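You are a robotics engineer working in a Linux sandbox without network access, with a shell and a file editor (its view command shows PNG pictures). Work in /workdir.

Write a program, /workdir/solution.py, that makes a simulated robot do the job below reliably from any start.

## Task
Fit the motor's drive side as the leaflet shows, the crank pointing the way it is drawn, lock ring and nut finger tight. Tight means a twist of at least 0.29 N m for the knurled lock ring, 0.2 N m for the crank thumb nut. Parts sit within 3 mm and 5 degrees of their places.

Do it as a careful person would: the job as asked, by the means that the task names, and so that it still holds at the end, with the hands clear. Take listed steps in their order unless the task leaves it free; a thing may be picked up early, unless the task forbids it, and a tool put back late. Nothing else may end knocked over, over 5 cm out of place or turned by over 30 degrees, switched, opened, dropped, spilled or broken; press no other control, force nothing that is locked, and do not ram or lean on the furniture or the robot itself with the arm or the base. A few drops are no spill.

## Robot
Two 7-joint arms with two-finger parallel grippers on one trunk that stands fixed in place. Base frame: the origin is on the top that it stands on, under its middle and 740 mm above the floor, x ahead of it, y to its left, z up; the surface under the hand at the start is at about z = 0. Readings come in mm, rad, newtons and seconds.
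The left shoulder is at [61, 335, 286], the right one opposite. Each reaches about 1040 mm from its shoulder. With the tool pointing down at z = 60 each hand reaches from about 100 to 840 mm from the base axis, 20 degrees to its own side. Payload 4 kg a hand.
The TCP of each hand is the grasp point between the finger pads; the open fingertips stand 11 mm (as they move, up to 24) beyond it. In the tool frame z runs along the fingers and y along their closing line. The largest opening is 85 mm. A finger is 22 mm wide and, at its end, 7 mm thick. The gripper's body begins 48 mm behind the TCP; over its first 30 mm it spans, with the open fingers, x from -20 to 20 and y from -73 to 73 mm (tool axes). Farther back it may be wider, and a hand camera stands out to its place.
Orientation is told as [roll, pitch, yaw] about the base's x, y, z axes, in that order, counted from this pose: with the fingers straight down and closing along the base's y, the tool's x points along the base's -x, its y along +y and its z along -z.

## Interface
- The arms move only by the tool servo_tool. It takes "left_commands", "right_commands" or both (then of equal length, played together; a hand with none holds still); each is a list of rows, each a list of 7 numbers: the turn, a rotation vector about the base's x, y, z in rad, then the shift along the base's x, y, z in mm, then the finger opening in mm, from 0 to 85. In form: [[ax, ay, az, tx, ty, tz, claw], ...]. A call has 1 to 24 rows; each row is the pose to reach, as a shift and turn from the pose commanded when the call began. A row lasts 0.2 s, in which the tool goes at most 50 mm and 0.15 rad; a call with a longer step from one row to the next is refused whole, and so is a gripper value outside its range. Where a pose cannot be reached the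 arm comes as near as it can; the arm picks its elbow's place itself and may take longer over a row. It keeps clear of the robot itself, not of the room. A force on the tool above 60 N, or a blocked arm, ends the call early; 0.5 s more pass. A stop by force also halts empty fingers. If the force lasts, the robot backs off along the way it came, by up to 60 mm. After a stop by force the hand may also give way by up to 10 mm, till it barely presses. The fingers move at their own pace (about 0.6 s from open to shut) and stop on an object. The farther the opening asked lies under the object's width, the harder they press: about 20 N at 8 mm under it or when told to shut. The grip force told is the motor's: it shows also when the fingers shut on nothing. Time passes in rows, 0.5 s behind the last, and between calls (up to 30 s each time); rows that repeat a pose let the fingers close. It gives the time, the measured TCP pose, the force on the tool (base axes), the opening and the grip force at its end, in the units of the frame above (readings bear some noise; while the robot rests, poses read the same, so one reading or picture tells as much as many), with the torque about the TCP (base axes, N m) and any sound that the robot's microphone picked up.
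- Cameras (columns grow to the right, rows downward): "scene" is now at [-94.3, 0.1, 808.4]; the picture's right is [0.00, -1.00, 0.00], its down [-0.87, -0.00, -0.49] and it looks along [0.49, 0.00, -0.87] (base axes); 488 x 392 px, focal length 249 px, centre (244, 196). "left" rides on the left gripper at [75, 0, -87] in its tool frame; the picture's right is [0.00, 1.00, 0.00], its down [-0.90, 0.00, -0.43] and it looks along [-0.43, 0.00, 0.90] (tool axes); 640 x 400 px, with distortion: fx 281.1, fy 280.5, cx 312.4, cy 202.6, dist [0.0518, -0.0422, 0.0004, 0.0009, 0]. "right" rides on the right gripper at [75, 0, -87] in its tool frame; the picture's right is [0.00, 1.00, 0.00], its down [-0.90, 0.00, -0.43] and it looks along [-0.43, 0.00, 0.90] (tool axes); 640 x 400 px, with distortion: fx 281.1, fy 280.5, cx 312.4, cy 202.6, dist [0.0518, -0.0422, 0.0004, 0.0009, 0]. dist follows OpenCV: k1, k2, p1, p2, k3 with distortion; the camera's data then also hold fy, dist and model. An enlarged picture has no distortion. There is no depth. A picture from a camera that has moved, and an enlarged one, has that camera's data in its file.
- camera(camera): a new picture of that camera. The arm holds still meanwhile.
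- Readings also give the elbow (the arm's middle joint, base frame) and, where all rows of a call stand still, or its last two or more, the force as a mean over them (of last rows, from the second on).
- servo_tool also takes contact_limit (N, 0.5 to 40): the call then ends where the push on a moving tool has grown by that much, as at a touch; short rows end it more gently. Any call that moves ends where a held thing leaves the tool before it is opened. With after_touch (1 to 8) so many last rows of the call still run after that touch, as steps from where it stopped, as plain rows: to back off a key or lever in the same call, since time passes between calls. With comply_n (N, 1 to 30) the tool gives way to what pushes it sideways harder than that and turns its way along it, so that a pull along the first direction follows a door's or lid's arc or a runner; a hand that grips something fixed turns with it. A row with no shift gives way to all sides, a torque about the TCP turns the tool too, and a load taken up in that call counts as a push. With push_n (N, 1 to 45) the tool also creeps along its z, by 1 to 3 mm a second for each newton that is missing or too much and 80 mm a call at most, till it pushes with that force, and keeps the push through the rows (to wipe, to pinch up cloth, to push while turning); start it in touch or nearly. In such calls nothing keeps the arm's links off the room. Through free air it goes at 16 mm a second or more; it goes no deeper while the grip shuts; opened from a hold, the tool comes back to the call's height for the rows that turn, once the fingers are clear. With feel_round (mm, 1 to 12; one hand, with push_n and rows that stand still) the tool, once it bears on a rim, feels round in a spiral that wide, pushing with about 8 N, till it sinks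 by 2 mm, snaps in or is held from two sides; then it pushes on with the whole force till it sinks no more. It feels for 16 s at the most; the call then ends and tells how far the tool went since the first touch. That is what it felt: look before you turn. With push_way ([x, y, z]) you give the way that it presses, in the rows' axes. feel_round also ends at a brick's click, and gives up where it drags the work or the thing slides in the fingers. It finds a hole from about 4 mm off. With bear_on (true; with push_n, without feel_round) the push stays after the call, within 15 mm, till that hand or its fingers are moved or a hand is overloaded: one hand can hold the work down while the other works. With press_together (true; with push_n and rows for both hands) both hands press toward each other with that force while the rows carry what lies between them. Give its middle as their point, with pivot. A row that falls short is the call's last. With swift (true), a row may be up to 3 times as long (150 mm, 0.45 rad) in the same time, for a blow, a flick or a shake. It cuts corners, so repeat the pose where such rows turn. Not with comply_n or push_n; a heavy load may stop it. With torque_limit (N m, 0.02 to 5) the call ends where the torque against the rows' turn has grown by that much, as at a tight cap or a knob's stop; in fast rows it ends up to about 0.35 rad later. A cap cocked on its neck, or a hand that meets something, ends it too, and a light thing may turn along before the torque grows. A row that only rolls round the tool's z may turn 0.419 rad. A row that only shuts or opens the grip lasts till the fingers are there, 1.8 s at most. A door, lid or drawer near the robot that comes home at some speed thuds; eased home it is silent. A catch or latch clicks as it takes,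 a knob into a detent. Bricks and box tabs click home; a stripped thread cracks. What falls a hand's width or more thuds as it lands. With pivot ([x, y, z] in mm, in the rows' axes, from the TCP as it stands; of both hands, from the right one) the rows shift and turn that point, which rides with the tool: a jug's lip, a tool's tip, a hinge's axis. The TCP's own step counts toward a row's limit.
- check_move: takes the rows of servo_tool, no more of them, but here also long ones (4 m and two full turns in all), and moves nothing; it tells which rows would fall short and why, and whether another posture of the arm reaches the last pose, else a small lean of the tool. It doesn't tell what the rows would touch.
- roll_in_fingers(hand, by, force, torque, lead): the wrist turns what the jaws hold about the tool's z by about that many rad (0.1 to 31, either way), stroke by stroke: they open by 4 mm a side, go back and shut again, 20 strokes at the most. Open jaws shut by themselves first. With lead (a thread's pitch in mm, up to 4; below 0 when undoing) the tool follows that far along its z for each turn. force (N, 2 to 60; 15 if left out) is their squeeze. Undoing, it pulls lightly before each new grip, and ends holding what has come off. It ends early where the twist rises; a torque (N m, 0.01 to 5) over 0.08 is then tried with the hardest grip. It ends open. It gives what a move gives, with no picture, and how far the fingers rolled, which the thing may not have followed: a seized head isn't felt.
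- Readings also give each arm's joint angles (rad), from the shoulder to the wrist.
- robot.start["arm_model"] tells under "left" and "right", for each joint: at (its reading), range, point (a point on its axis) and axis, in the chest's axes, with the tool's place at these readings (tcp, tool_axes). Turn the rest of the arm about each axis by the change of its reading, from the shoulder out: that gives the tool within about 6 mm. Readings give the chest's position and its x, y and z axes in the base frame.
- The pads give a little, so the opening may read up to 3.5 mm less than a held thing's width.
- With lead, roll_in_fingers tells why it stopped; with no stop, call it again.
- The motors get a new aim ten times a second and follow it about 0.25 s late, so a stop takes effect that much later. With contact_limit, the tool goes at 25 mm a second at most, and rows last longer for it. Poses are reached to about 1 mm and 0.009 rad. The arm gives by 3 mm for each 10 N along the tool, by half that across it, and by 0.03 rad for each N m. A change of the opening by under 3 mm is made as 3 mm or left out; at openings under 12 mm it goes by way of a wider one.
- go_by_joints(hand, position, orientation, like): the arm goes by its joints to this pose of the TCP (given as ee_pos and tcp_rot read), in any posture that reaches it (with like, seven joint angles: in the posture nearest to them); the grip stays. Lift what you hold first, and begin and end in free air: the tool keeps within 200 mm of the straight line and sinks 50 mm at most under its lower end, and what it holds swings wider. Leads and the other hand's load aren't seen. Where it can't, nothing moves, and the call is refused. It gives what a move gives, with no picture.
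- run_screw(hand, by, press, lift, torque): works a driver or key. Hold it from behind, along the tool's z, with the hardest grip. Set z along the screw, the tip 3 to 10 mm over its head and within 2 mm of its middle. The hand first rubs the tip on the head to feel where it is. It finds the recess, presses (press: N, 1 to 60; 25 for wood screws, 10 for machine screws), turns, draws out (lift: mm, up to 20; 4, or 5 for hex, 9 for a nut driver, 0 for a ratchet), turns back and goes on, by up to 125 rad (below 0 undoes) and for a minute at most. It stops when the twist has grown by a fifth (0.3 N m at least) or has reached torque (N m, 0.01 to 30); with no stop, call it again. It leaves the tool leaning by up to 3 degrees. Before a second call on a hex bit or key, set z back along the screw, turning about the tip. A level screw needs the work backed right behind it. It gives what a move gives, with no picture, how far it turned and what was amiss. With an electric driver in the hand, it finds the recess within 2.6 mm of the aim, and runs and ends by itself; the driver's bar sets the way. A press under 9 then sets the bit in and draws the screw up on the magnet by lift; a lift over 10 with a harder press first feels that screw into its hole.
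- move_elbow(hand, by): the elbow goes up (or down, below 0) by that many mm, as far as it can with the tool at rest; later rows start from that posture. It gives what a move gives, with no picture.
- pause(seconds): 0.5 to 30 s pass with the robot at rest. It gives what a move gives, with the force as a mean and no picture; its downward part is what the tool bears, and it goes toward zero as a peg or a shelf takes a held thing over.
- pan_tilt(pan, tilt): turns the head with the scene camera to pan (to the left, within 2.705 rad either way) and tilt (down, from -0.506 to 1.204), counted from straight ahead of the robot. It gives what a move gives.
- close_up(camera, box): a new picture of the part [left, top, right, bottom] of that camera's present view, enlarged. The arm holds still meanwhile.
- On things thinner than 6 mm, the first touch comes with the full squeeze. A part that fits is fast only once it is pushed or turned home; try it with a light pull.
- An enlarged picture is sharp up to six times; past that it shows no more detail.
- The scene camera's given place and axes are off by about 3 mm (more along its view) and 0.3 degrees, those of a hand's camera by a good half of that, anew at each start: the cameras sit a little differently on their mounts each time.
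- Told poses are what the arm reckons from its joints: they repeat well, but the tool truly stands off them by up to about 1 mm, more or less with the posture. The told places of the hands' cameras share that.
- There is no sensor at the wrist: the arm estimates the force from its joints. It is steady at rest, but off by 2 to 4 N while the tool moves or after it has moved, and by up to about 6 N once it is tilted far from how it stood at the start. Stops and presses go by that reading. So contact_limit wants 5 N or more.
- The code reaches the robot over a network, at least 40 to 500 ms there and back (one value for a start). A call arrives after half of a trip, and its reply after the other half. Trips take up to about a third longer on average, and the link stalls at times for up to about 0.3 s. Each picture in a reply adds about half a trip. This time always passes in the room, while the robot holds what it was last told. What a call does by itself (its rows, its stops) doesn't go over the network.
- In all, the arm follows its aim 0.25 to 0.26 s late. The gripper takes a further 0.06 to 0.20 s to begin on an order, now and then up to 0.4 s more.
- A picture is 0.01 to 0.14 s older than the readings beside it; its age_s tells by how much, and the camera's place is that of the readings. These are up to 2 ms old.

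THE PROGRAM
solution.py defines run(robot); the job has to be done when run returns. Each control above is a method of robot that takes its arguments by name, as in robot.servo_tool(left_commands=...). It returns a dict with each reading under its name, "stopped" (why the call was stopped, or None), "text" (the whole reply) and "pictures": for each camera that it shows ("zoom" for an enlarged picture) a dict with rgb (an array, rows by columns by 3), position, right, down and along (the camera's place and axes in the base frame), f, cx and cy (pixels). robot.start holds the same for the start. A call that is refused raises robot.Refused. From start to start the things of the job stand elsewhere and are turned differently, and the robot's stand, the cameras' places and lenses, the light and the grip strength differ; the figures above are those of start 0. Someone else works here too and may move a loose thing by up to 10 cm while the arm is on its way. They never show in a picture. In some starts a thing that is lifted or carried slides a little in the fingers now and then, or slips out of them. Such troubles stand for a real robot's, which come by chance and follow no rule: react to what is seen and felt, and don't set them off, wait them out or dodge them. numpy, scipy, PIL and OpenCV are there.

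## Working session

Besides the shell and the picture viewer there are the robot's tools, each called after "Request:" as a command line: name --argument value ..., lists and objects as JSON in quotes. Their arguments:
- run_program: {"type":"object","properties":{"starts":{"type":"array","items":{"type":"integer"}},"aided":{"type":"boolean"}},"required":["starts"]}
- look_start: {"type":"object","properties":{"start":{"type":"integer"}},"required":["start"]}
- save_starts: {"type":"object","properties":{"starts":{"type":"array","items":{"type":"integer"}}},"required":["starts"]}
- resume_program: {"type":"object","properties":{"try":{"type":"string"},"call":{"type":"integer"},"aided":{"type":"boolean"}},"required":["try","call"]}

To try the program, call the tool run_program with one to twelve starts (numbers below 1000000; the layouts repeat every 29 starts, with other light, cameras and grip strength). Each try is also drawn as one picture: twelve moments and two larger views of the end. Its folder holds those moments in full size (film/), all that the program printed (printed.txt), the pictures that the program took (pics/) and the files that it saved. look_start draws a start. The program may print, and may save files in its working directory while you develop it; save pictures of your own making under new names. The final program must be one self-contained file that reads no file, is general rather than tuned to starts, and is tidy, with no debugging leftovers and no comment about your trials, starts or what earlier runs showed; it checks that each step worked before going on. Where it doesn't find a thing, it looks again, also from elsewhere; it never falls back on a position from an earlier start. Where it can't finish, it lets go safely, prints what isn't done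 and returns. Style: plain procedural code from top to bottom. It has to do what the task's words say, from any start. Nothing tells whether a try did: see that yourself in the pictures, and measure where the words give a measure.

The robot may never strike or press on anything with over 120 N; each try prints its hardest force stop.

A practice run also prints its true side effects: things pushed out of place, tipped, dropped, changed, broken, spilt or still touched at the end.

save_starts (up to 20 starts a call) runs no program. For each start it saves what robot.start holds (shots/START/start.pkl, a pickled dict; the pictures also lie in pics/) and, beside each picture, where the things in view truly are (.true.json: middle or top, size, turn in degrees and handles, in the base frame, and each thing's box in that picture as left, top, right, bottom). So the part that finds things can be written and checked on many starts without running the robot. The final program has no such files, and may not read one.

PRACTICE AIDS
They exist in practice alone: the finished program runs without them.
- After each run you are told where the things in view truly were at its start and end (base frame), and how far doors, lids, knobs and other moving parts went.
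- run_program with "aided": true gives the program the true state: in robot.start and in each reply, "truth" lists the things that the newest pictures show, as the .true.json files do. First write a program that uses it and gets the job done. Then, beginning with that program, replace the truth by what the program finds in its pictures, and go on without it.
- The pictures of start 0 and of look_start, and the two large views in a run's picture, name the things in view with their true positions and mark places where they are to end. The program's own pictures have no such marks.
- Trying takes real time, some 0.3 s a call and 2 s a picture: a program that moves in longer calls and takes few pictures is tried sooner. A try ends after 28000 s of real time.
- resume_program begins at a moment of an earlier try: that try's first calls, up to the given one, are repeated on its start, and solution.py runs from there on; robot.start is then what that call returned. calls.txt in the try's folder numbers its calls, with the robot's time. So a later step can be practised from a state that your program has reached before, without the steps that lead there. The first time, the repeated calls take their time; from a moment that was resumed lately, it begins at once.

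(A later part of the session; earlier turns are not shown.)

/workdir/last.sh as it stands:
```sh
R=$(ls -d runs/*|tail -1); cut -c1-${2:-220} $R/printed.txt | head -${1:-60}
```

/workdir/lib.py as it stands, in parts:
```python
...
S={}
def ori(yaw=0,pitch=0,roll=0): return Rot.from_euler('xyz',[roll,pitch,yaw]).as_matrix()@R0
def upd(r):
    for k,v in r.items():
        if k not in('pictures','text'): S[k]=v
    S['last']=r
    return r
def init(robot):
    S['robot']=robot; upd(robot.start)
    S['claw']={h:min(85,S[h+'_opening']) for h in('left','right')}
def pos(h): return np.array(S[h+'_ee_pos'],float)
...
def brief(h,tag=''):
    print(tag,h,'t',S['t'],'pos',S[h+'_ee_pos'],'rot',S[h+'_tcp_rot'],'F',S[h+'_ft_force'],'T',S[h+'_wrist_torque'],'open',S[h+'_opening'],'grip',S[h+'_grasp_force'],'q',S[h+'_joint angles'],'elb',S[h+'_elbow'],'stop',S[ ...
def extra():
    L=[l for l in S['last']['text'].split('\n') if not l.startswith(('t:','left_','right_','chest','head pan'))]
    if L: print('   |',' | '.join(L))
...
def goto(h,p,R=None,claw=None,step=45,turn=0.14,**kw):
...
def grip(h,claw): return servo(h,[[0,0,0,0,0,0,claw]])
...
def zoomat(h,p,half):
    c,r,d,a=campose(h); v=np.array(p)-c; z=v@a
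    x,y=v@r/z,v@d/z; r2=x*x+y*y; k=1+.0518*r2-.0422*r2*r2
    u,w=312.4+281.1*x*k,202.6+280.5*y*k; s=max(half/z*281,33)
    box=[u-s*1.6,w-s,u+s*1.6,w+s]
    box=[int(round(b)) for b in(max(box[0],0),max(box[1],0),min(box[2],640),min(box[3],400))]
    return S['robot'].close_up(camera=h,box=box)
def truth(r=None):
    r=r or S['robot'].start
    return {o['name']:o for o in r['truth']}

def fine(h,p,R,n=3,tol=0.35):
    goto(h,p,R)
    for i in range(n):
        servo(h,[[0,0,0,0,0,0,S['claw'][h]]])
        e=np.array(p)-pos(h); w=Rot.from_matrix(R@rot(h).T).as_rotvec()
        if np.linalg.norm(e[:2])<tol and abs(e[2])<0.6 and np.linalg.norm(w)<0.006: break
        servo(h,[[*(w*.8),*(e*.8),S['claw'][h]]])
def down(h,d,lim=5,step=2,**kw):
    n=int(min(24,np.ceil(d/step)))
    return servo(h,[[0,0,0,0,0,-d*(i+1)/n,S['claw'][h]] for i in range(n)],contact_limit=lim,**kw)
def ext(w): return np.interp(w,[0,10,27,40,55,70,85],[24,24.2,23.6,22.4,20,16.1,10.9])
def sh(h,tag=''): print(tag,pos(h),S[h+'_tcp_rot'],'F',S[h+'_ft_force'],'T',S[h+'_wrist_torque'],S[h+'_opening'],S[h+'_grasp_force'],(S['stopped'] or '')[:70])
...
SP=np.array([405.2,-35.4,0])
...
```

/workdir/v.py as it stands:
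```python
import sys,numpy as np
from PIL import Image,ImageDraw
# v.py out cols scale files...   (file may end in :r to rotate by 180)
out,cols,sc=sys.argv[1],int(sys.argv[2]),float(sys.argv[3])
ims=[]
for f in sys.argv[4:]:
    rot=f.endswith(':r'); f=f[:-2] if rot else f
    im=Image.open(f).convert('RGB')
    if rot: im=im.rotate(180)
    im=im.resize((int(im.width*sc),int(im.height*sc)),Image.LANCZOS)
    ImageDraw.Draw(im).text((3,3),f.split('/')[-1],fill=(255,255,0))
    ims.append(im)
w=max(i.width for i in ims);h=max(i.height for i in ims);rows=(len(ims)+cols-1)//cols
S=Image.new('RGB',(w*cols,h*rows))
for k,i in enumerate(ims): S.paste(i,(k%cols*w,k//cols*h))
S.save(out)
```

View /workdir/pics/a.png

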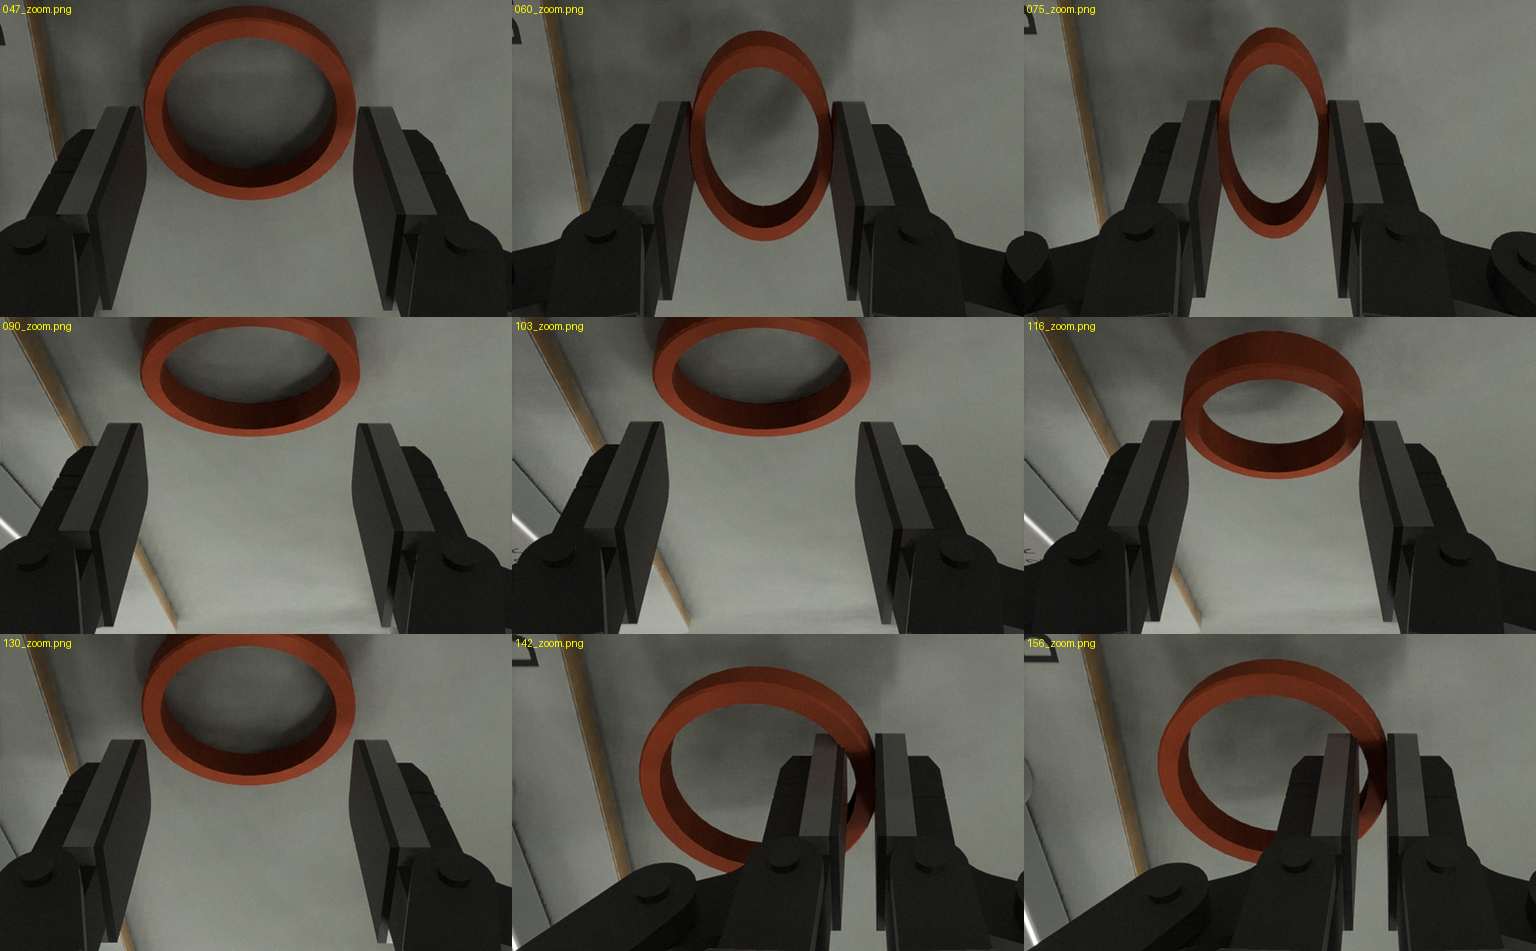

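```bash
cd /workdir; cat > e1.py <<'E'
def run(robot):
    init(robot); h='left'; R=ori(np.pi/2)
    def tr(n):
        t=truth(robot.camera(camera=h)).get(n); print('    TRUE',n,t and (t['centre'],t['tilt'],t['yaw']))
    fine(h,[190,60,ext(28)+0.5],R); grip(h,26); sh(h)
    goto(h,[250,60,260],R); goto(h,SP+[0,0,260],R); fine(h,SP+[0,0,215],R); sh(h); tr('dust seal')
    down(h,12,8,1.2); sh(h,'seal down'); zoomat(h,pos(h)-[0,0,15],35); tr('dust seal')
    grip(h,60); extra(); tr('dust seal'); goto(h,SP+[0,0,260],R); zoomat(h,SP+[0,0,150],45)
    goto(h,[330,279,300],R)
    h='right'
    R=ori(-0.5)
    goto(h,[285,-140,260],R,70); fine(h,[285,-140,9+ext(52)+1],R); grip(h,40); sh(h)
    R=ori(-np.pi/2)
    goto(h,[285,-140,260]); goto(h,SP+[0,0,260],R); fine(h,SP+[0,0,186],R)
    down(h,28,8,1.2); sh(h,'spacer down')
    grip(h,66); extra(); goto(h,SP+[0,0,260],R); zoomat(h,SP+[0,0,150],45); tr('chainring spacer')
    goto(h,[330,-250,330],R)
    h='left'
    R=ori(87*D)
    goto(h,[400,279,150],R,64); fine(h,[400,279,44],R); grip(h,0); sh(h,'hub')
    goto(h,[400,279,100],R,step=20); sh(h); tr('dished chainring'); zoomat(h,pos(h)-[0,0,15],45)
    R=ori(90*D)
    goto(h,[400,200,280],R); goto(h,SP+[0,0,280],R); fine(h,SP+[0,0,205],R); sh(h); tr('dished chainring'); zoomat(h,pos(h)-[0,0,15],45)
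    down(h,21,8,1.2); sh(h,'chainring down'); fine(h,SP+[0,0,184],R); down(h,20,8,1.2); sh(h,'chainring down');tr('dished chainring'); zoomat(h,pos(h)-[0,0,15],45)
E
cat lib.py e1.py > solution.py
```

```text
(no output)
```

Request:
resume_program --try "010_start0" --call 27 --aided true

```text
start 0: the program ran to its end; ended at 142 s after 74 calls; force stops 0; side effects: drive motor is still touched; drive ring is still touched; picture: runs/013_start0/film.png
truly, at the start (base frame, mm): dust seal middle [134.0, 231.0, 5.0], turned -19.0 degrees; chainring spacer middle [285.0, -140.0, 14.0], turned -90.0 degrees; dished chainring middle [400.0, 279.0, 21.0], turned 87.0 degrees; chain guard middle [361.0, -331.0, 20.0], turned 120.0 degrees; spindle bush middle [165.0, -300.0, 5.0], turned 49.0 degrees; short crank middle [275.0, 151.0, 18.0], turned -90.0 degrees; knurled lock ring middle [127.0, -134.0, 6.0], turned -114.0 degrees; crank thumb nut middle [251.0, -9.0, 16.0], turned -114.0 degrees; cradled motor middle [405.0, -5.0, 113.0], turned -90.0 degrees; drive kit board middle [375.0, -10.0, 5.0], turned -90.0 degrees; motor leaflet middle [625.0, 256.0, 133.0], turned -90.0 degrees
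truly, at the end (base frame, mm): dust seal middle [405.0, -35.0, 132.0], turned -20.0 degrees; chainring spacer middle [405.0, -35.0, 141.0], turned -152.0 degrees; dished chainring middle [405.0, -35.0, 144.0], turned 90.0 degrees; chain guard middle [361.0, -331.0, 20.0], turned 120.0 degrees; spindle bush middle [165.0, -300.0, 5.0], turned 49.0 degrees; short crank middle [275.0, 151.0, 18.0], turned -90.0 degrees; knurled lock ring middle [127.0, -134.0, 6.0], turned -114.0 degrees; crank thumb nut middle [251.0, -9.0, 16.0], turned -114.0 degrees; cradled motor middle [405.0, -5.0, 113.0], turned -90.0 degrees; drive kit board middle [375.0, -10.0, 5.0], turned -90.0 degrees; motor leaflet middle [625.0, 256.0, 133.0], turned -90.0 degrees
 [190.2  60.2  24.5] [0.0, 0.003, 1.572] F [-0.3, -0.1, 3.4] T [-0.1, 0.16, 0.16] 28.8 5.5 
 [405.  -35.3 214.9] [0.005, -0.002, 1.569] F [-0.1, -0.1, 0.2] T [-0.18, 0.08, 0.04] 51.6 19.6 
    TRUE dust seal ([405.0, -34.0, 198.0], 0, -19.0)
seal down [405.2 -35.6 203.1] [0.005, -0.004, 1.569] F [0.4, 0.4, -0.3] T [-0.14, 0.3, 0.17] 51.6 20.1 
    TRUE dust seal ([405.0, -34.0, 186.0], 0, -19.0)
   | left joints allow a turn about the tool's z of: [3.142, -4.712]
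    TRUE dust seal ([405.0, -35.0, 132.0], 0, -20.0)
 [ 285.1 -140.2   30.8] [0.002, 0.001, -0.503] F [-1.1, -1.1, -0.3] T [0.11, -0.2, -0.17] 52.0 20.0 
spacer down [404.9 -36.  167.8] [-0.001, 0.002, -1.574] F [0.9, -1.0, 1.6] T [0.14, 0.17, -0.16] 52.0 20.2 stopped in row 20 (right hand): the force on the tool changed by as mu
   | right joints allow a turn about the tool's z of: [4.887, -3.142]
    TRUE chainring spacer ([405.0, -35.0, 141.0], 0, -152.0)
hub [399.8 278.6  44.1] [-0.002, -0.005, 1.513] F [0.2, 0.2, 1.7] T [-0.22, -0.19, 0.03] 55.9 19.9 
 [399.9 279.  100.1] [0.005, 0.003, 1.524] F [0.5, -0.4, -1.7] T [-0.07, 0.19, 0.05] 55.9 19.7 
    TRUE dished chainring ([400.0, 280.0, 76.0], 1, 87.0)
 [404.5 -35.2 205. ] [-0.007, 0.007, 1.569] F [0.1, 1.6, -0.6] T [-0.33, 0.13, 0.08] 55.9 20.0 
    TRUE dished chainring ([405.0, -35.0, 181.0], 1, 90.0)
chainring down [404.5 -35.4 183.7] [-0.005, 0.007, 1.569] F [-0.5, 0.5, -0.2] T [-0.18, -0.12, 0.08] 55.9 19.6 
chainring down [404.8 -35.8 168. ] [0.001, -0.002, 1.569] F [0.2, 0.5, 3.0] T [-0.16, 0.13, 0.15] 55.9 20.2 stopped in row 17 (left hand): the force on the tool changed by as muc
    TRUE dished chainring ([405.0, -35.0, 144.0], 0, 90.0)
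```

```bash
cd /workdir; sh last.sh 8; R=$(ls -d runs/*|tail -1); python3 v.py pics/a.png 3 0.8 $(ls $R/pics/*zoom.png | tail -6); tail -1 $R/calls.txt
```

```text
 [190.2  60.2  24.5] [0.0, 0.003, 1.572] F [-0.3, -0.1, 3.4] T [-0.1, 0.16, 0.16] 28.8 5.5 
 [405.  -35.3 214.9] [0.005, -0.002, 1.569] F [-0.1, -0.1, 0.2] T [-0.18, 0.08, 0.04] 51.6 19.6 
    TRUE dust seal ([405.0, -34.0, 198.0], 0, -19.0)
seal down [405.2 -35.6 203.1] [0.005, -0.004, 1.569] F [0.4, 0.4, -0.3] T [-0.14, 0.3, 0.17] 51.6 20.1 
    TRUE dust seal ([405.0, -34.0, 186.0], 0, -19.0)
   | left joints allow a turn about the tool's z of: [3.142, -4.712]
    TRUE dust seal ([405.0, -35.0, 132.0], 0, -20.0)
 [ 285.1 -140.2   30.8] [0.002, 0.001, -0.503] F [-1.1, -1.1, -0.3] T [0.11, -0.2, -0.17] 52.0 20.0 
101 141.9 s close_up
```

View /workdir/pics/a.png

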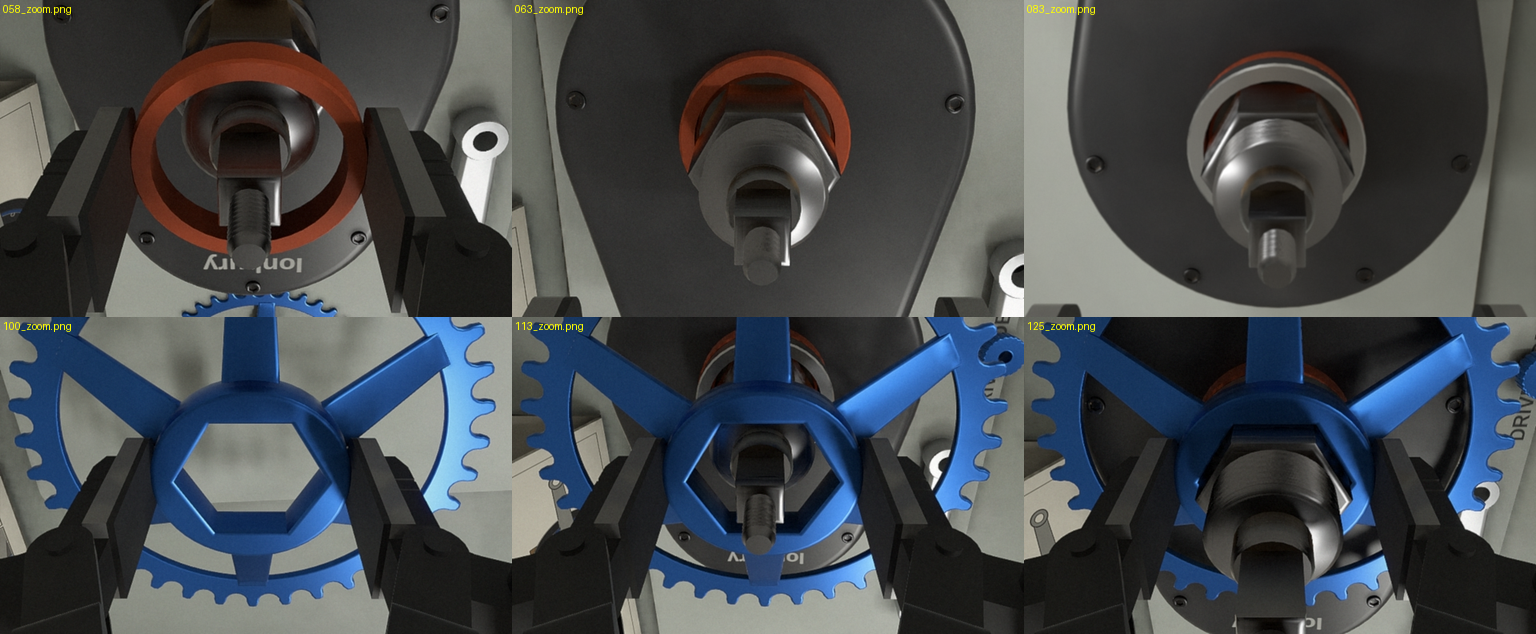

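```bash
cd /workdir; cat > e1.py <<'E'
def run(robot):
    init(robot); h='left'; S['claw']['left']=0
    def tr(n):
        t=truth(robot.camera(camera=h)).get(n); print('    TRUE',n,t and (t['centre'],t['tilt'],t['yaw']))
    goto(h,pos(h)+[0,0,2]); grip(h,64); goto(h,SP+[0,0,260]); tr('dished chainring'); goto(h,[330,279,300])
    h='right'; R=ori(-60*D)
    goto(h,[361,-331,150],R,64); fine(h,[361,-331,43.5],R); grip(h,0); sh(h,'hub')
    goto(h,[361,-331,100],R,step=20); sh(h); tr('chain guard'); zoomat(h,pos(h)-[0,0,15],45)
    R=ori(-90*D)
    goto(h,[361,-250,280],R); goto(h,SP+[0,0,280],R); fine(h,SP+[0,0,205],R); sh(h); tr('chain guard')
    down(h,21,8,1.2); sh(h,'guard down'); fine(h,SP+[0,0,184],R); down(h,14,8,1.2); sh(h,'guard down');tr('chain guard'); zoomat(h,pos(h)-[0,0,15],45)
    grip(h,64); goto(h,SP+[0,0,260]); tr('chain guard'); zoomat(h,SP+[0,0,160],45)
    R=ori(-1.0)
    goto(h,[200,-134,260],R); goto(h,[127,-134,100],R); fine(h,[127,-134,ext(47)+1],R); brief(h); extra(); grip(h,0); sh(h,'lock')
    goto(h,[200,-134,260],R); R=ori(-2.2); goto(h,SP+[0,0,260],R); fine(h,SP+[0,0,205],R); brief(h); tr('knurled lock ring'); zoomat(h,pos(h)-[0,0,15],35)
    down(h,12,5,0.6); sh(h,'lock down'); extra(); tr('knurled lock ring'); zoomat(h,pos(h)-[0,0,15],35)
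E
cat lib.py e1.py > solution.py
```

```text
(no output)
```

Request:
resume_program --try "013_start0" --call 101 --aided true

```text
start 0: the program crashed; ended at 205 s after 46 calls; force stops 0; side effects: none; picture: runs/014_start0/film.png
truly, at the start (base frame, mm): dust seal middle [134.0, 231.0, 5.0], turned -19.0 degrees; chainring spacer middle [285.0, -140.0, 14.0], turned -90.0 degrees; dished chainring middle [400.0, 279.0, 21.0], turned 87.0 degrees; chain guard middle [361.0, -331.0, 20.0], turned 120.0 degrees; spindle bush middle [165.0, -300.0, 5.0], turned 49.0 degrees; short crank middle [275.0, 151.0, 18.0], turned -90.0 degrees; knurled lock ring middle [127.0, -134.0, 6.0], turned -114.0 degrees; crank thumb nut middle [251.0, -9.0, 16.0], turned -114.0 degrees; cradled motor middle [405.0, -5.0, 113.0], turned -90.0 degrees; drive kit board middle [375.0, -10.0, 5.0], turned -90.0 degrees; motor leaflet middle [625.0, 256.0, 133.0], turned -90.0 degrees
truly, at the end (base frame, mm): dust seal middle [405.0, -35.0, 131.0], turned -22.0 degrees; dished chainring middle [405.0, -35.0, 143.0], turned 90.0 degrees; chain guard middle [405.0, -35.0, 154.0], turned 91.0 degrees; spindle bush middle [165.0, -300.0, 5.0], turned 49.0 degrees; short crank middle [275.0, 151.0, 18.0], turned -90.0 degrees; knurled lock ring middle [127.0, -134.0, 6.0], turned -114.0 degrees; crank thumb nut middle [251.0, -9.0, 16.0], turned -114.0 degrees; drive kit board middle [375.0, -10.0, 5.0], turned -90.0 degrees; cradled motor middle [405.0, -6.0, 113.0], turned -90.0 degrees; motor leaflet middle [625.0, 256.0, 133.0], turned -90.0 degrees
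    TRUE dished chainring ([405.0, -35.0, 143.0], 0, 90.0)
hub [ 361.  -331.    43.5] [-0.002, 0.0, -1.051] F [-0.4, -1.5, 0.5] T [0.19, -0.06, -0.04] 55.9 19.3 
 [ 360.8 -330.7  100.7] [-0.002, 0.002, -1.051] F [0.8, -0.7, -1.0] T [0.0, 0.05, -0.08] 55.9 19.6 
    TRUE chain guard ([361.0, -331.0, 77.0], 0, 120.0)
 [404.6 -35.7 205.3] [0.002, 0.0, -1.567] F [0.2, -1.0, -0.9] T [0.15, -0.09, -0.07] 55.9 19.9 
    TRUE chain guard ([405.0, -36.0, 182.0], 0, 91.0)
guard down [405.2 -36.  183.9] [0.002, -0.002, -1.567] F [-0.7, -1.7, -1.0] T [0.26, -0.25, -0.12] 55.9 19.6 
guard down [405.1 -35.1 177.5] [0.005, -0.004, -1.566] F [-0.5, -0.7, 0.8] T [0.09, -0.08, 0.03] 55.9 19.9 stopped in row 10 (right hand): the force on the tool changed by as mu
    TRUE chain guard ([405.0, -35.0, 154.0], 0, 91.0)
    TRUE chain guard ([405.0, -35.0, 154.0], 0, 91.0)
Traceback (most recent call last):
  File "solution.py", line 80, in run
    goto(h,[200,-134,260],R); goto(h,[127,-134,100],R); fine(h,[127,-134,ext(47)+1],R); brief(h); extra(); grip(h,0); sh(h,'lock')
                                                        ~~~~^^^^^^^^^^^^^^^^^^^^^^^^^^
  File "solution.py", line 52, in fine
    servo(h,[[*(w*.8),*(e*.8),S['claw'][h]]])
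    ~~~~~^^^^^^^^^^^^^^^^^^^^^^^^^^^^^^^^^^^^
  File "solution.py", line 22, in servo
    r=upd(S['robot'].servo_tool(**{h+'_commands':[[float(x) for x in w] for w in rows]},**kw)); S['claw'][h]=rows[-1][6]; return r
          ~~~~~~~~~~~~~~~~~~~~~^^^^^^^^^^^^^^^^^^^^^^^^^^^^^^^^^^^^^^^^^^^^^^^^^^^^^^^^^^^^^^
Refused: row 1 steps farther than a row can; nothing moved
```

```bash
cd /workdir; sh last.sh 8; R=$(ls -d runs/*|tail -1); python3 v.py pics/a.png 3 0.8 $(ls $R/pics/*zoom.png | tail -5); tail -1 $R/calls.txt
```

```text
    TRUE dished chainring ([405.0, -35.0, 143.0], 0, 90.0)
hub [ 361.  -331.    43.5] [-0.002, 0.0, -1.051] F [-0.4, -1.5, 0.5] T [0.19, -0.06, -0.04] 55.9 19.3 
 [ 360.8 -330.7  100.7] [-0.002, 0.002, -1.051] F [0.8, -0.7, -1.0] T [0.0, 0.05, -0.08] 55.9 19.6 
    TRUE chain guard ([361.0, -331.0, 77.0], 0, 120.0)
 [404.6 -35.7 205.3] [0.002, 0.0, -1.567] F [0.2, -1.0, -0.9] T [0.15, -0.09, -0.07] 55.9 19.9 
    TRUE chain guard ([405.0, -36.0, 182.0], 0, 91.0)
guard down [405.2 -36.  183.9] [0.002, -0.002, -1.567] F [-0.7, -1.7, -1.0] T [0.26, -0.25, -0.12] 55.9 19.6 
guard down [405.1 -35.1 177.5] [0.005, -0.004, -1.566] F [-0.5, -0.7, 0.8] T [0.09, -0.08, 0.03] 55.9 19.9 stopped in row 10 (right hand): the force on the tool changed by as mu
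146 204.2 s servo_tool
```

View /workdir/pics/a.png

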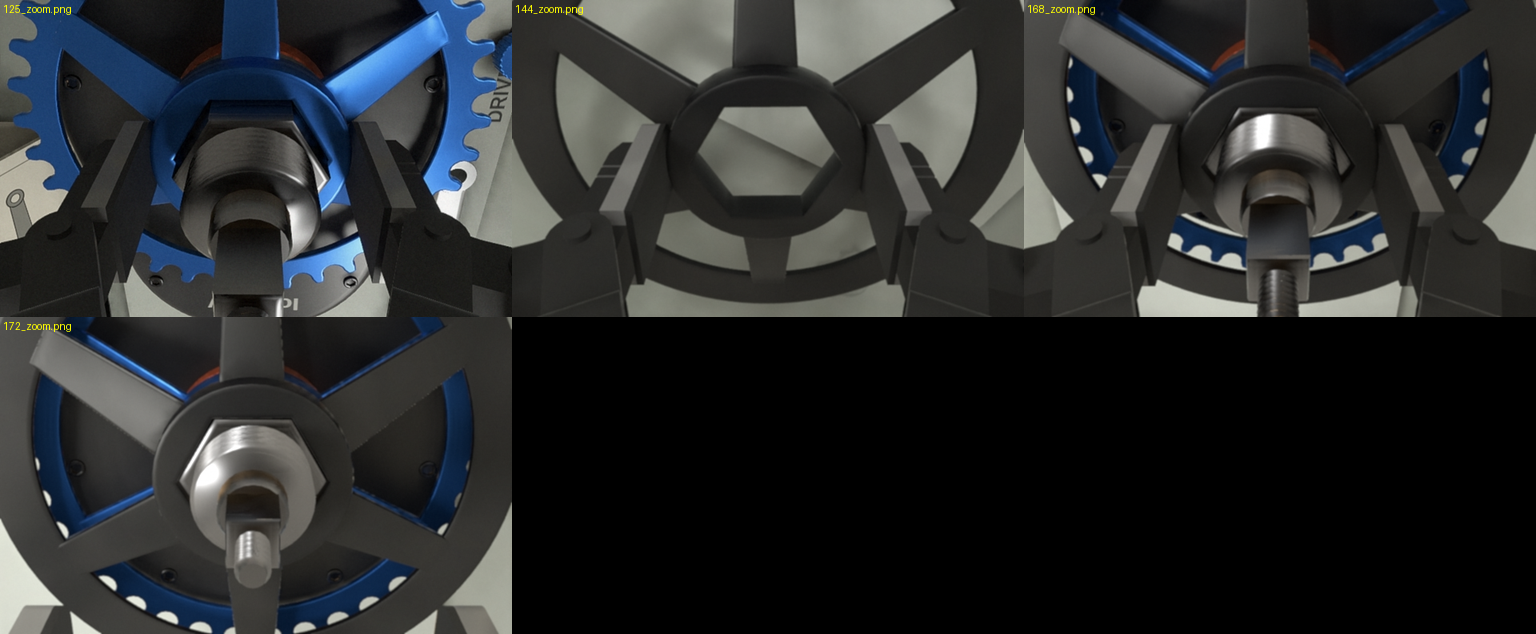

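```bash
cd /workdir; grep close_up runs/014_start0/calls.txt | tail -1; cat > e1.py <<'E'
def run(robot):
    init(robot); h='left'
    def tr(n):
        t=truth(robot.camera(camera=h)).get(n); print('    TRUE',n,t and (t['centre'],t['tilt'],t['yaw']))
    goto('right',[380,-330,330])
    R=ori(1.9)
    goto(h,[200,0,300],R,64); goto(h,[150,-134,150],R); goto(h,[127,-134,100],R); brief(h); extra(); fine(h,[127,-134,ext(47)+1],R); brief(h); extra(); grip(h,0); sh(h,'lock')
    goto(h,[200,-100,260],R); R=ori(2.3); goto(h,SP+[0,0,260],R); fine(h,SP+[0,0,205],R); brief(h); tr('knurled lock ring'); zoomat(h,pos(h)-[0,0,15],35)
    down(h,12,5,0.6); sh(h,'lock down'); extra(); tr('knurled lock ring'); zoomat(h,pos(h)-[0,0,15],35)
    for i in range(3):
        upd(robot.roll_in_fingers(hand=h,by=6.3,force=20,torque=0.4,lead=1.0)); brief(h); extra(); tr('knurled lock ring')
    zoomat(h,pos(h)-[0,0,15],35)
E
cat lib.py e1.py > solution.py
```

```text
142 196.5 s close_up
```

Request:
resume_program --try "014_start0" --call 142 --aided true

```text
start 0: the program ran to its end; ended at 326 s after 33 calls; force stops 1, the hardest at 65 N; side effects: none; picture: runs/015_start0/film.png
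truly, at the start (base frame, mm): dust seal middle [134.0, 231.0, 5.0], turned -19.0 degrees; chainring spacer middle [285.0, -140.0, 14.0], turned -90.0 degrees; dished chainring middle [400.0, 279.0, 21.0], turned 87.0 degrees; chain guard middle [361.0, -331.0, 20.0], turned 120.0 degrees; spindle bush middle [165.0, -300.0, 5.0], turned 49.0 degrees; short crank middle [275.0, 151.0, 18.0], turned -90.0 degrees; knurled lock ring middle [127.0, -134.0, 6.0], turned -114.0 degrees; crank thumb nut middle [251.0, -9.0, 16.0], turned -114.0 degrees; cradled motor middle [405.0, -5.0, 113.0], turned -90.0 degrees; drive kit board middle [375.0, -10.0, 5.0], turned -90.0 degrees; motor leaflet middle [625.0, 256.0, 133.0], turned -90.0 degrees
truly, at the end (base frame, mm): dust seal middle [405.0, -35.0, 131.0], turned -22.0 degrees; chainring spacer middle [405.0, -35.0, 140.0], turned -152.0 degrees; dished chainring middle [405.0, -35.0, 143.0], turned 90.0 degrees; chain guard middle [356.0, -267.0, 20.0], turned 97.0 degrees; spindle bush middle [165.0, -300.0, 5.0], turned 49.0 degrees; short crank middle [275.0, 151.0, 18.0], turned -90.0 degrees; knurled lock ring middle [405.0, -35.0, 172.0], turned -91.0 degrees; crank thumb nut middle [251.0, -9.0, 16.0], turned -114.0 degrees; cradled motor middle [405.0, -5.0, 113.0], turned -90.0 degrees; drive kit board middle [375.0, -10.0, 5.0], turned -90.0 degrees; motor leaflet middle [625.0, 256.0, 133.0], turned -90.0 degrees
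 left t 205.3 pos [126.3, -133.3, 100.7] rot [-0.002, 0.0, 1.901] F [1.2, 0.7, 0.0] T [-0.03, 0.16, 0.21] open 64.3 grip 0.0 q [1.138, 0.668, -0.447, 1.716, 0.368, 0.843, -0.508] elb [173.9, 98.0, 617.8] stop None
   | left joints allow a turn about the tool's z of: [4.189, -3.491] | stops so far: 1, the hardest at 65 N
 left t 213.9 pos [126.3, -134.3, 21.5] rot [0.0, 0.0, 1.901] F [0.5, 0.5, 0.1] T [-0.21, 0.22, 0.08] open 64.3 grip 0.0 q [1.19, 0.805, -0.367, 1.765, 0.44, 0.653, -0.567] elb [176.9, 51.9, 578.8] stop None
   | left joints allow a turn about the tool's z of: [4.189, -3.491] | stops so far: 1, the hardest at 65 N
lock [ 126.4 -134.4   21.7] [0.0, 0.0, 1.901] F [0.5, 0.4, 0.1] T [-0.16, 0.27, 0.05] 46.4 20.5 
 left t 228.0 pos [405.5, -35.6, 205.9] rot [-0.004, -0.004, 2.302] F [-0.4, 0.7, 0.2] T [-0.19, -0.03, -0.05] open 46.4 grip 19.0 q [0.586, 0.579, -0.375, 1.443, 0.225, 1.164, -0.157] elb [253.1, 209.0, 638.9] stop None
    TRUE knurled lock ring ([405.0, -35.0, 190.0], 0, -90.0)
lock down [405.4 -35.3 193.5] [0.002, 0.001, 2.302] F [0.8, 0.5, 0.7] T [-0.1, 0.04, 0.22] 46.4 20.0 
   | left joints allow a turn about the tool's z of: [3.84, -3.84] | stops so far: 1, the hardest at 65 N
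    TRUE knurled lock ring ([405.0, -35.0, 178.0], 0, -90.0)
 left t 258.1 pos [404.7, -34.5, 192.2] rot [0.005, -0.004, -0.852] F [-0.5, 0.2, 0.1] T [-0.1, 0.01, 0.18] open 69.6 grip 0.0 q [0.258, 0.787, -1.042, 1.466, 0.698, 1.283, 2.625] elb [347.0, 263.1, 587.0] stop None
   | stops so far: 1, the hardest at 65 N | fingers rolled: 6.301 | strokes: 3
    TRUE knurled lock ring ([405.0, -35.0, 174.0], 0, -90.0)
 left t 291.5 pos [405.1, -34.9, 191.7] rot [0.002, -0.007, -0.871] F [0.8, 0.5, 1.0] T [-0.23, 0.08, 0.08] open 69.6 grip 0.1 q [0.264, 0.778, -1.019, 1.468, 0.681, 1.269, 2.658] elb [343.9, 262.1, 588.8] stop None
   | stops so far: 1, the hardest at 65 N | fingers rolled: 6.301 | strokes: 3
    TRUE knurled lock ring ([405.0, -35.0, 173.0], 0, -91.0)
 left t 324.7 pos [405.0, -34.5, 190.5] rot [-0.007, -0.009, -0.888] F [0.4, -0.8, 0.4] T [0.09, 0.05, 0.14] open 69.6 grip 0.0 q [0.258, 0.775, -1.014, 1.473, 0.668, 1.257, 2.684] elb [343.1, 264.1, 590.2] stop None
   | stops so far: 1, the hardest at 65 N | fingers rolled: 6.301 | strokes: 3
    TRUE knurled lock ring ([405.0, -35.0, 172.0], 0, -91.0)
```

```bash
cd /workdir; sh last.sh 24 500; R=$(ls -d runs/*|tail -1); python3 v.py pics/a.png 3 0.8 $(ls $R/pics/*zoom.png | tail -3); tail -12 $R/calls.txt
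```

```text
 left t 205.3 pos [126.3, -133.3, 100.7] rot [-0.002, 0.0, 1.901] F [1.2, 0.7, 0.0] T [-0.03, 0.16, 0.21] open 64.3 grip 0.0 q [1.138, 0.668, -0.447, 1.716, 0.368, 0.843, -0.508] elb [173.9, 98.0, 617.8] stop None
   | left joints allow a turn about the tool's z of: [4.189, -3.491] | stops so far: 1, the hardest at 65 N
 left t 213.9 pos [126.3, -134.3, 21.5] rot [0.0, 0.0, 1.901] F [0.5, 0.5, 0.1] T [-0.21, 0.22, 0.08] open 64.3 grip 0.0 q [1.19, 0.805, -0.367, 1.765, 0.44, 0.653, -0.567] elb [176.9, 51.9, 578.8] stop None
   | left joints allow a turn about the tool's z of: [4.189, -3.491] | stops so far: 1, the hardest at 65 N
lock [ 126.4 -134.4   21.7] [0.0, 0.0, 1.901] F [0.5, 0.4, 0.1] T [-0.16, 0.27, 0.05] 46.4 20.5 
 left t 228.0 pos [405.5, -35.6, 205.9] rot [-0.004, -0.004, 2.302] F [-0.4, 0.7, 0.2] T [-0.19, -0.03, -0.05] open 46.4 grip 19.0 q [0.586, 0.579, -0.375, 1.443, 0.225, 1.164, -0.157] elb [253.1, 209.0, 638.9] stop None
    TRUE knurled lock ring ([405.0, -35.0, 190.0], 0, -90.0)
lock down [405.4 -35.3 193.5] [0.002, 0.001, 2.302] F [0.8, 0.5, 0.7] T [-0.1, 0.04, 0.22] 46.4 20.0 
   | left joints allow a turn about the tool's z of: [3.84, -3.84] | stops so far: 1, the hardest at 65 N
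    TRUE knurled lock ring ([405.0, -35.0, 178.0], 0, -90.0)
 left t 258.1 pos [404.7, -34.5, 192.2] rot [0.005, -0.004, -0.852] F [-0.5, 0.2, 0.1] T [-0.1, 0.01, 0.18] open 69.6 grip 0.0 q [0.258, 0.787, -1.042, 1.466, 0.698, 1.283, 2.625] elb [347.0, 263.1, 587.0] stop None
   | stops so far: 1, the hardest at 65 N | fingers rolled: 6.301 | strokes: 3
    TRUE knurled lock ring ([405.0, -35.0, 174.0], 0, -90.0)
 left t 291.5 pos [405.1, -34.9, 191.7] rot [0.002, -0.007, -0.871] F [0.8, 0.5, 1.0] T [-0.23, 0.08, 0.08] open 69.6 grip 0.1 q [0.264, 0.778, -1.019, 1.468, 0.681, 1.269, 2.658] elb [343.9, 262.1, 588.8] stop None
   | stops so far: 1, the hardest at 65 N | fingers rolled: 6.301 | strokes: 3
    TRUE knurled lock ring ([405.0, -35.0, 173.0], 0, -91.0)
 left t 324.7 pos [405.0, -34.5, 190.5] rot [-0.007, -0.009, -0.888] F [0.4, -0.8, 0.4] T [0.09, 0.05, 0.14] open 69.6 grip 0.0 q [0.258, 0.775, -1.014, 1.473, 0.668, 1.257, 2.684] elb [343.1, 264.1, 590.2] stop None
   | stops so far: 1, the hardest at 65 N | fingers rolled: 6.301 | strokes: 3
    TRUE knurled lock ring ([405.0, -35.0, 172.0], 0, -91.0)
164 228.4 s camera
165 229.0 s close_up
166 234.1 s servo_tool
167 234.4 s camera
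168 235.0 s close_up
169 258.1 s roll_in_fingers
170 258.5 s camera
171 291.5 s roll_in_fingers
172 291.9 s camera
173 324.7 s roll_in_fingers
174 325.0 s camera
175 325.7 s close_up
```

View /workdir/pics/a.png

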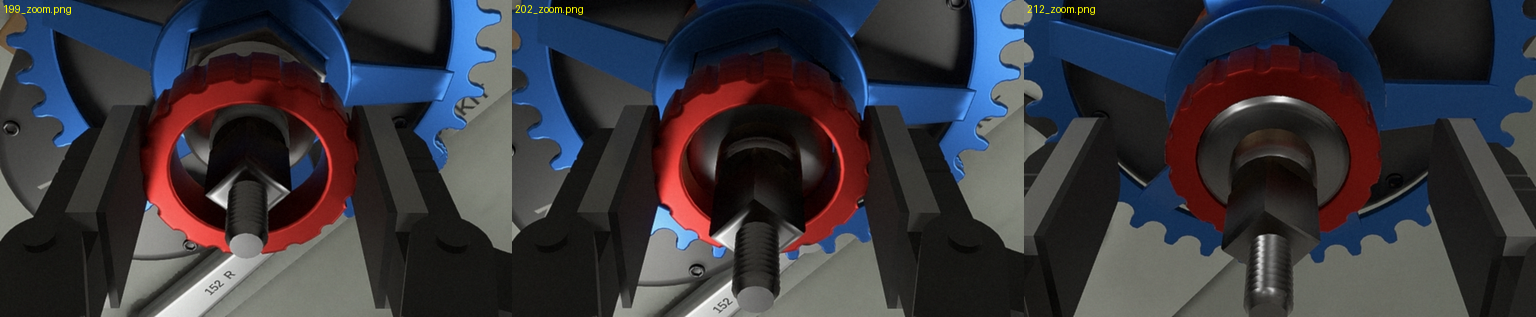

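```bash
cd /workdir; cat > e1.py <<'E'
def run(robot):
    init(robot); h='left'
    def tr(n):
        t=truth(robot.camera(camera=h)).get(n); print('    TRUE',n,t and (t['centre'],t['tilt'],t['yaw'])); return t
    print({k:v['centre'] for k,v in truth().items()})
    goto('right',[380,-330,330])
    R=ori(1.9)
    goto(h,[200,0,300],R,64); goto(h,[150,-134,150],R); goto(h,[127,-134,100],R); fine(h,[127,-134,ext(47)+1],R); grip(h,0); sh(h,'lock')
    goto(h,[200,-100,260],R); R=ori(3.1); goto(h,SP+[0,0,260],R); fine(h,SP+[0,0,205],R); tr('knurled lock ring')
    down(h,18,6,0.8); sh(h,'lock down'); extra(); tr('knurled lock ring')
    for i in range(3):
        upd(robot.roll_in_fingers(hand=h,by=20,force=20,torque=0.45,lead=1.0)); brief(h); extra(); tr('knurled lock ring')
        if S['stopped']: break
    print(S['last'].keys())
    zoomat(h,pos(h)-[0,0,15],35)
E
cat lib.py e1.py > solution.py
```

```text
(no output)
```

Request:
resume_program --try "014_start0" --call 142 --aided true

```text
start 0: the program ran to its end; ended at 358 s after 29 calls; force stops 0; side effects: none; picture: runs/016_start0/film.png
truly, at the start (base frame, mm): dust seal middle [134.0, 231.0, 5.0], turned -19.0 degrees; chainring spacer middle [285.0, -140.0, 14.0], turned -90.0 degrees; dished chainring middle [400.0, 279.0, 21.0], turned 87.0 degrees; chain guard middle [361.0, -331.0, 20.0], turned 120.0 degrees; spindle bush middle [165.0, -300.0, 5.0], turned 49.0 degrees; short crank middle [275.0, 151.0, 18.0], turned -90.0 degrees; knurled lock ring middle [127.0, -134.0, 6.0], turned -114.0 degrees; crank thumb nut middle [251.0, -9.0, 16.0], turned -114.0 degrees; cradled motor middle [405.0, -5.0, 113.0], turned -90.0 degrees; drive kit board middle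 [375.0, -10.0, 5.0], turned -90.0 degrees; motor leaflet middle [625.0, 256.0, 133.0], turned -90.0 degrees
truly, at the end (base frame, mm): dust seal middle [405.0, -35.0, 131.0], turned -22.0 degrees; chainring spacer middle [405.0, -35.0, 140.0], turned -152.0 degrees; dished chainring middle [405.0, -35.0, 143.0], turned 90.0 degrees; chain guard middle [356.0, -267.0, 20.0], turned 97.0 degrees; spindle bush middle [165.0, -300.0, 5.0], turned 49.0 degrees; short crank middle [275.0, 151.0, 18.0], turned -90.0 degrees; knurled lock ring middle [405.0, -35.0, 171.0], turned -42.0 degrees; crank thumb nut middle [251.0, -9.0, 16.0], turned -114.0 degrees; cradled motor middle [405.0, -5.0, 113.0], turned -90.0 degrees; drive kit board middle [375.0, -10.0, 5.0], turned -90.0 degrees; motor leaflet middle [625.0, 256.0, 133.0], turned -90.0 degrees
{'dust seal': [405.0, -35.0, 131.0], 'dished chainring': [405.0, -35.0, 143.0], 'chain guard': [356.0, -267.0, 20.0], 'spindle bush': [165.0, -300.0, 5.0], 'short crank': [275.0, 151.0, 18.0], 'knurled lock ring': [127.0, -134.0, 6.0], 'crank thumb nut': [251.0, -9.0, 16.0], 'cradled motor': [405.0, -5.0, 113.0], 'drive kit board': [375.0, -10.0, 5.0], 'motor leaflet': [625.0, 256.0, 133.0]}
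lock [ 126.4 -134.1   22.9] [0.002, 0.001, 1.901] F [1.0, 0.0, -0.3] T [-0.12, 0.16, 0.04] 46.4 19.7 
    TRUE knurled lock ring ([404.0, -35.0, 188.0], 1, -44.0)
lock down [405.7 -34.7 191.9] [0.004, 0.0, 3.103] F [1.4, 0.0, 0.4] T [-0.09, 0.07, 0.14] 46.4 19.8 stopped in row 22 (left hand): the force on the tool changed by as muc
   | left joints allow a turn about the tool's z of: [4.712, -3.142] | stops so far: 1, the hardest at 65 N | stopped in row 22 (left hand): the force on the tool changed by as much as was asked; the commanded pose now lies on the row's line, as far along as the tool got
    TRUE knurled lock ring ([405.0, -35.0, 175.0], 0, -44.0)
 left t 299.9 pos [405.0, -35.0, 189.9] rot [0.009, -0.005, -1.262] F [0.4, -0.2, 0.2] T [-0.1, 0.11, -0.03] open 69.6 grip 0.0 q [0.244, 0.81, -1.084, 1.471, 0.737, 1.295, 3.005] elb [354.2, 266.1, 580.0] stop None
   | stops so far: 1, the hardest at 65 N | fingers rolled: 16.93 | strokes: 6
    TRUE knurled lock ring ([405.0, -35.0, 172.0], 0, 67.0)
 left t 356.9 pos [404.9, -34.7, 188.7] rot [-0.007, -0.009, -0.365] F [0.0, -1.4, -0.1] T [0.05, 0.07, -0.04] open 69.6 grip 0.1 q [0.318, 0.716, -0.871, 1.484, 0.569, 1.197, 2.236] elb [321.0, 252.1, 606.9] stop it turns too hard, or the strokes slip, at about 0.41 N m
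   | stops so far: 1, the hardest at 65 N | fingers rolled: 8.186 | strokes: 5 | stopped: it turns too hard, or the strokes slip, at about 0.41 N m
    TRUE knurled lock ring ([405.0, -35.0, 171.0], 0, -42.0)
dict_keys(['stopped', 'text', 't', 'left_ee_pos', 'left_tcp_rot', 'left_ft_force', 'left_mean force', 'left_wrist_torque', 'left_opening', 'left_grasp_force', 'left_joint angles', 'left_elbow', 'right_ee_pos', 'right_tcp_rot', 'right_ft_force', 'right_mean force', 'right_wrist_torque', 'right_opening', 'right_grasp_force', 'right_joint angles', 'right_elbow', 'chest position', 'chest axes', 'head pan, tilt', 'stops so far', 'fingers rolled', 'strokes', 'truth', 'pictures'])
```

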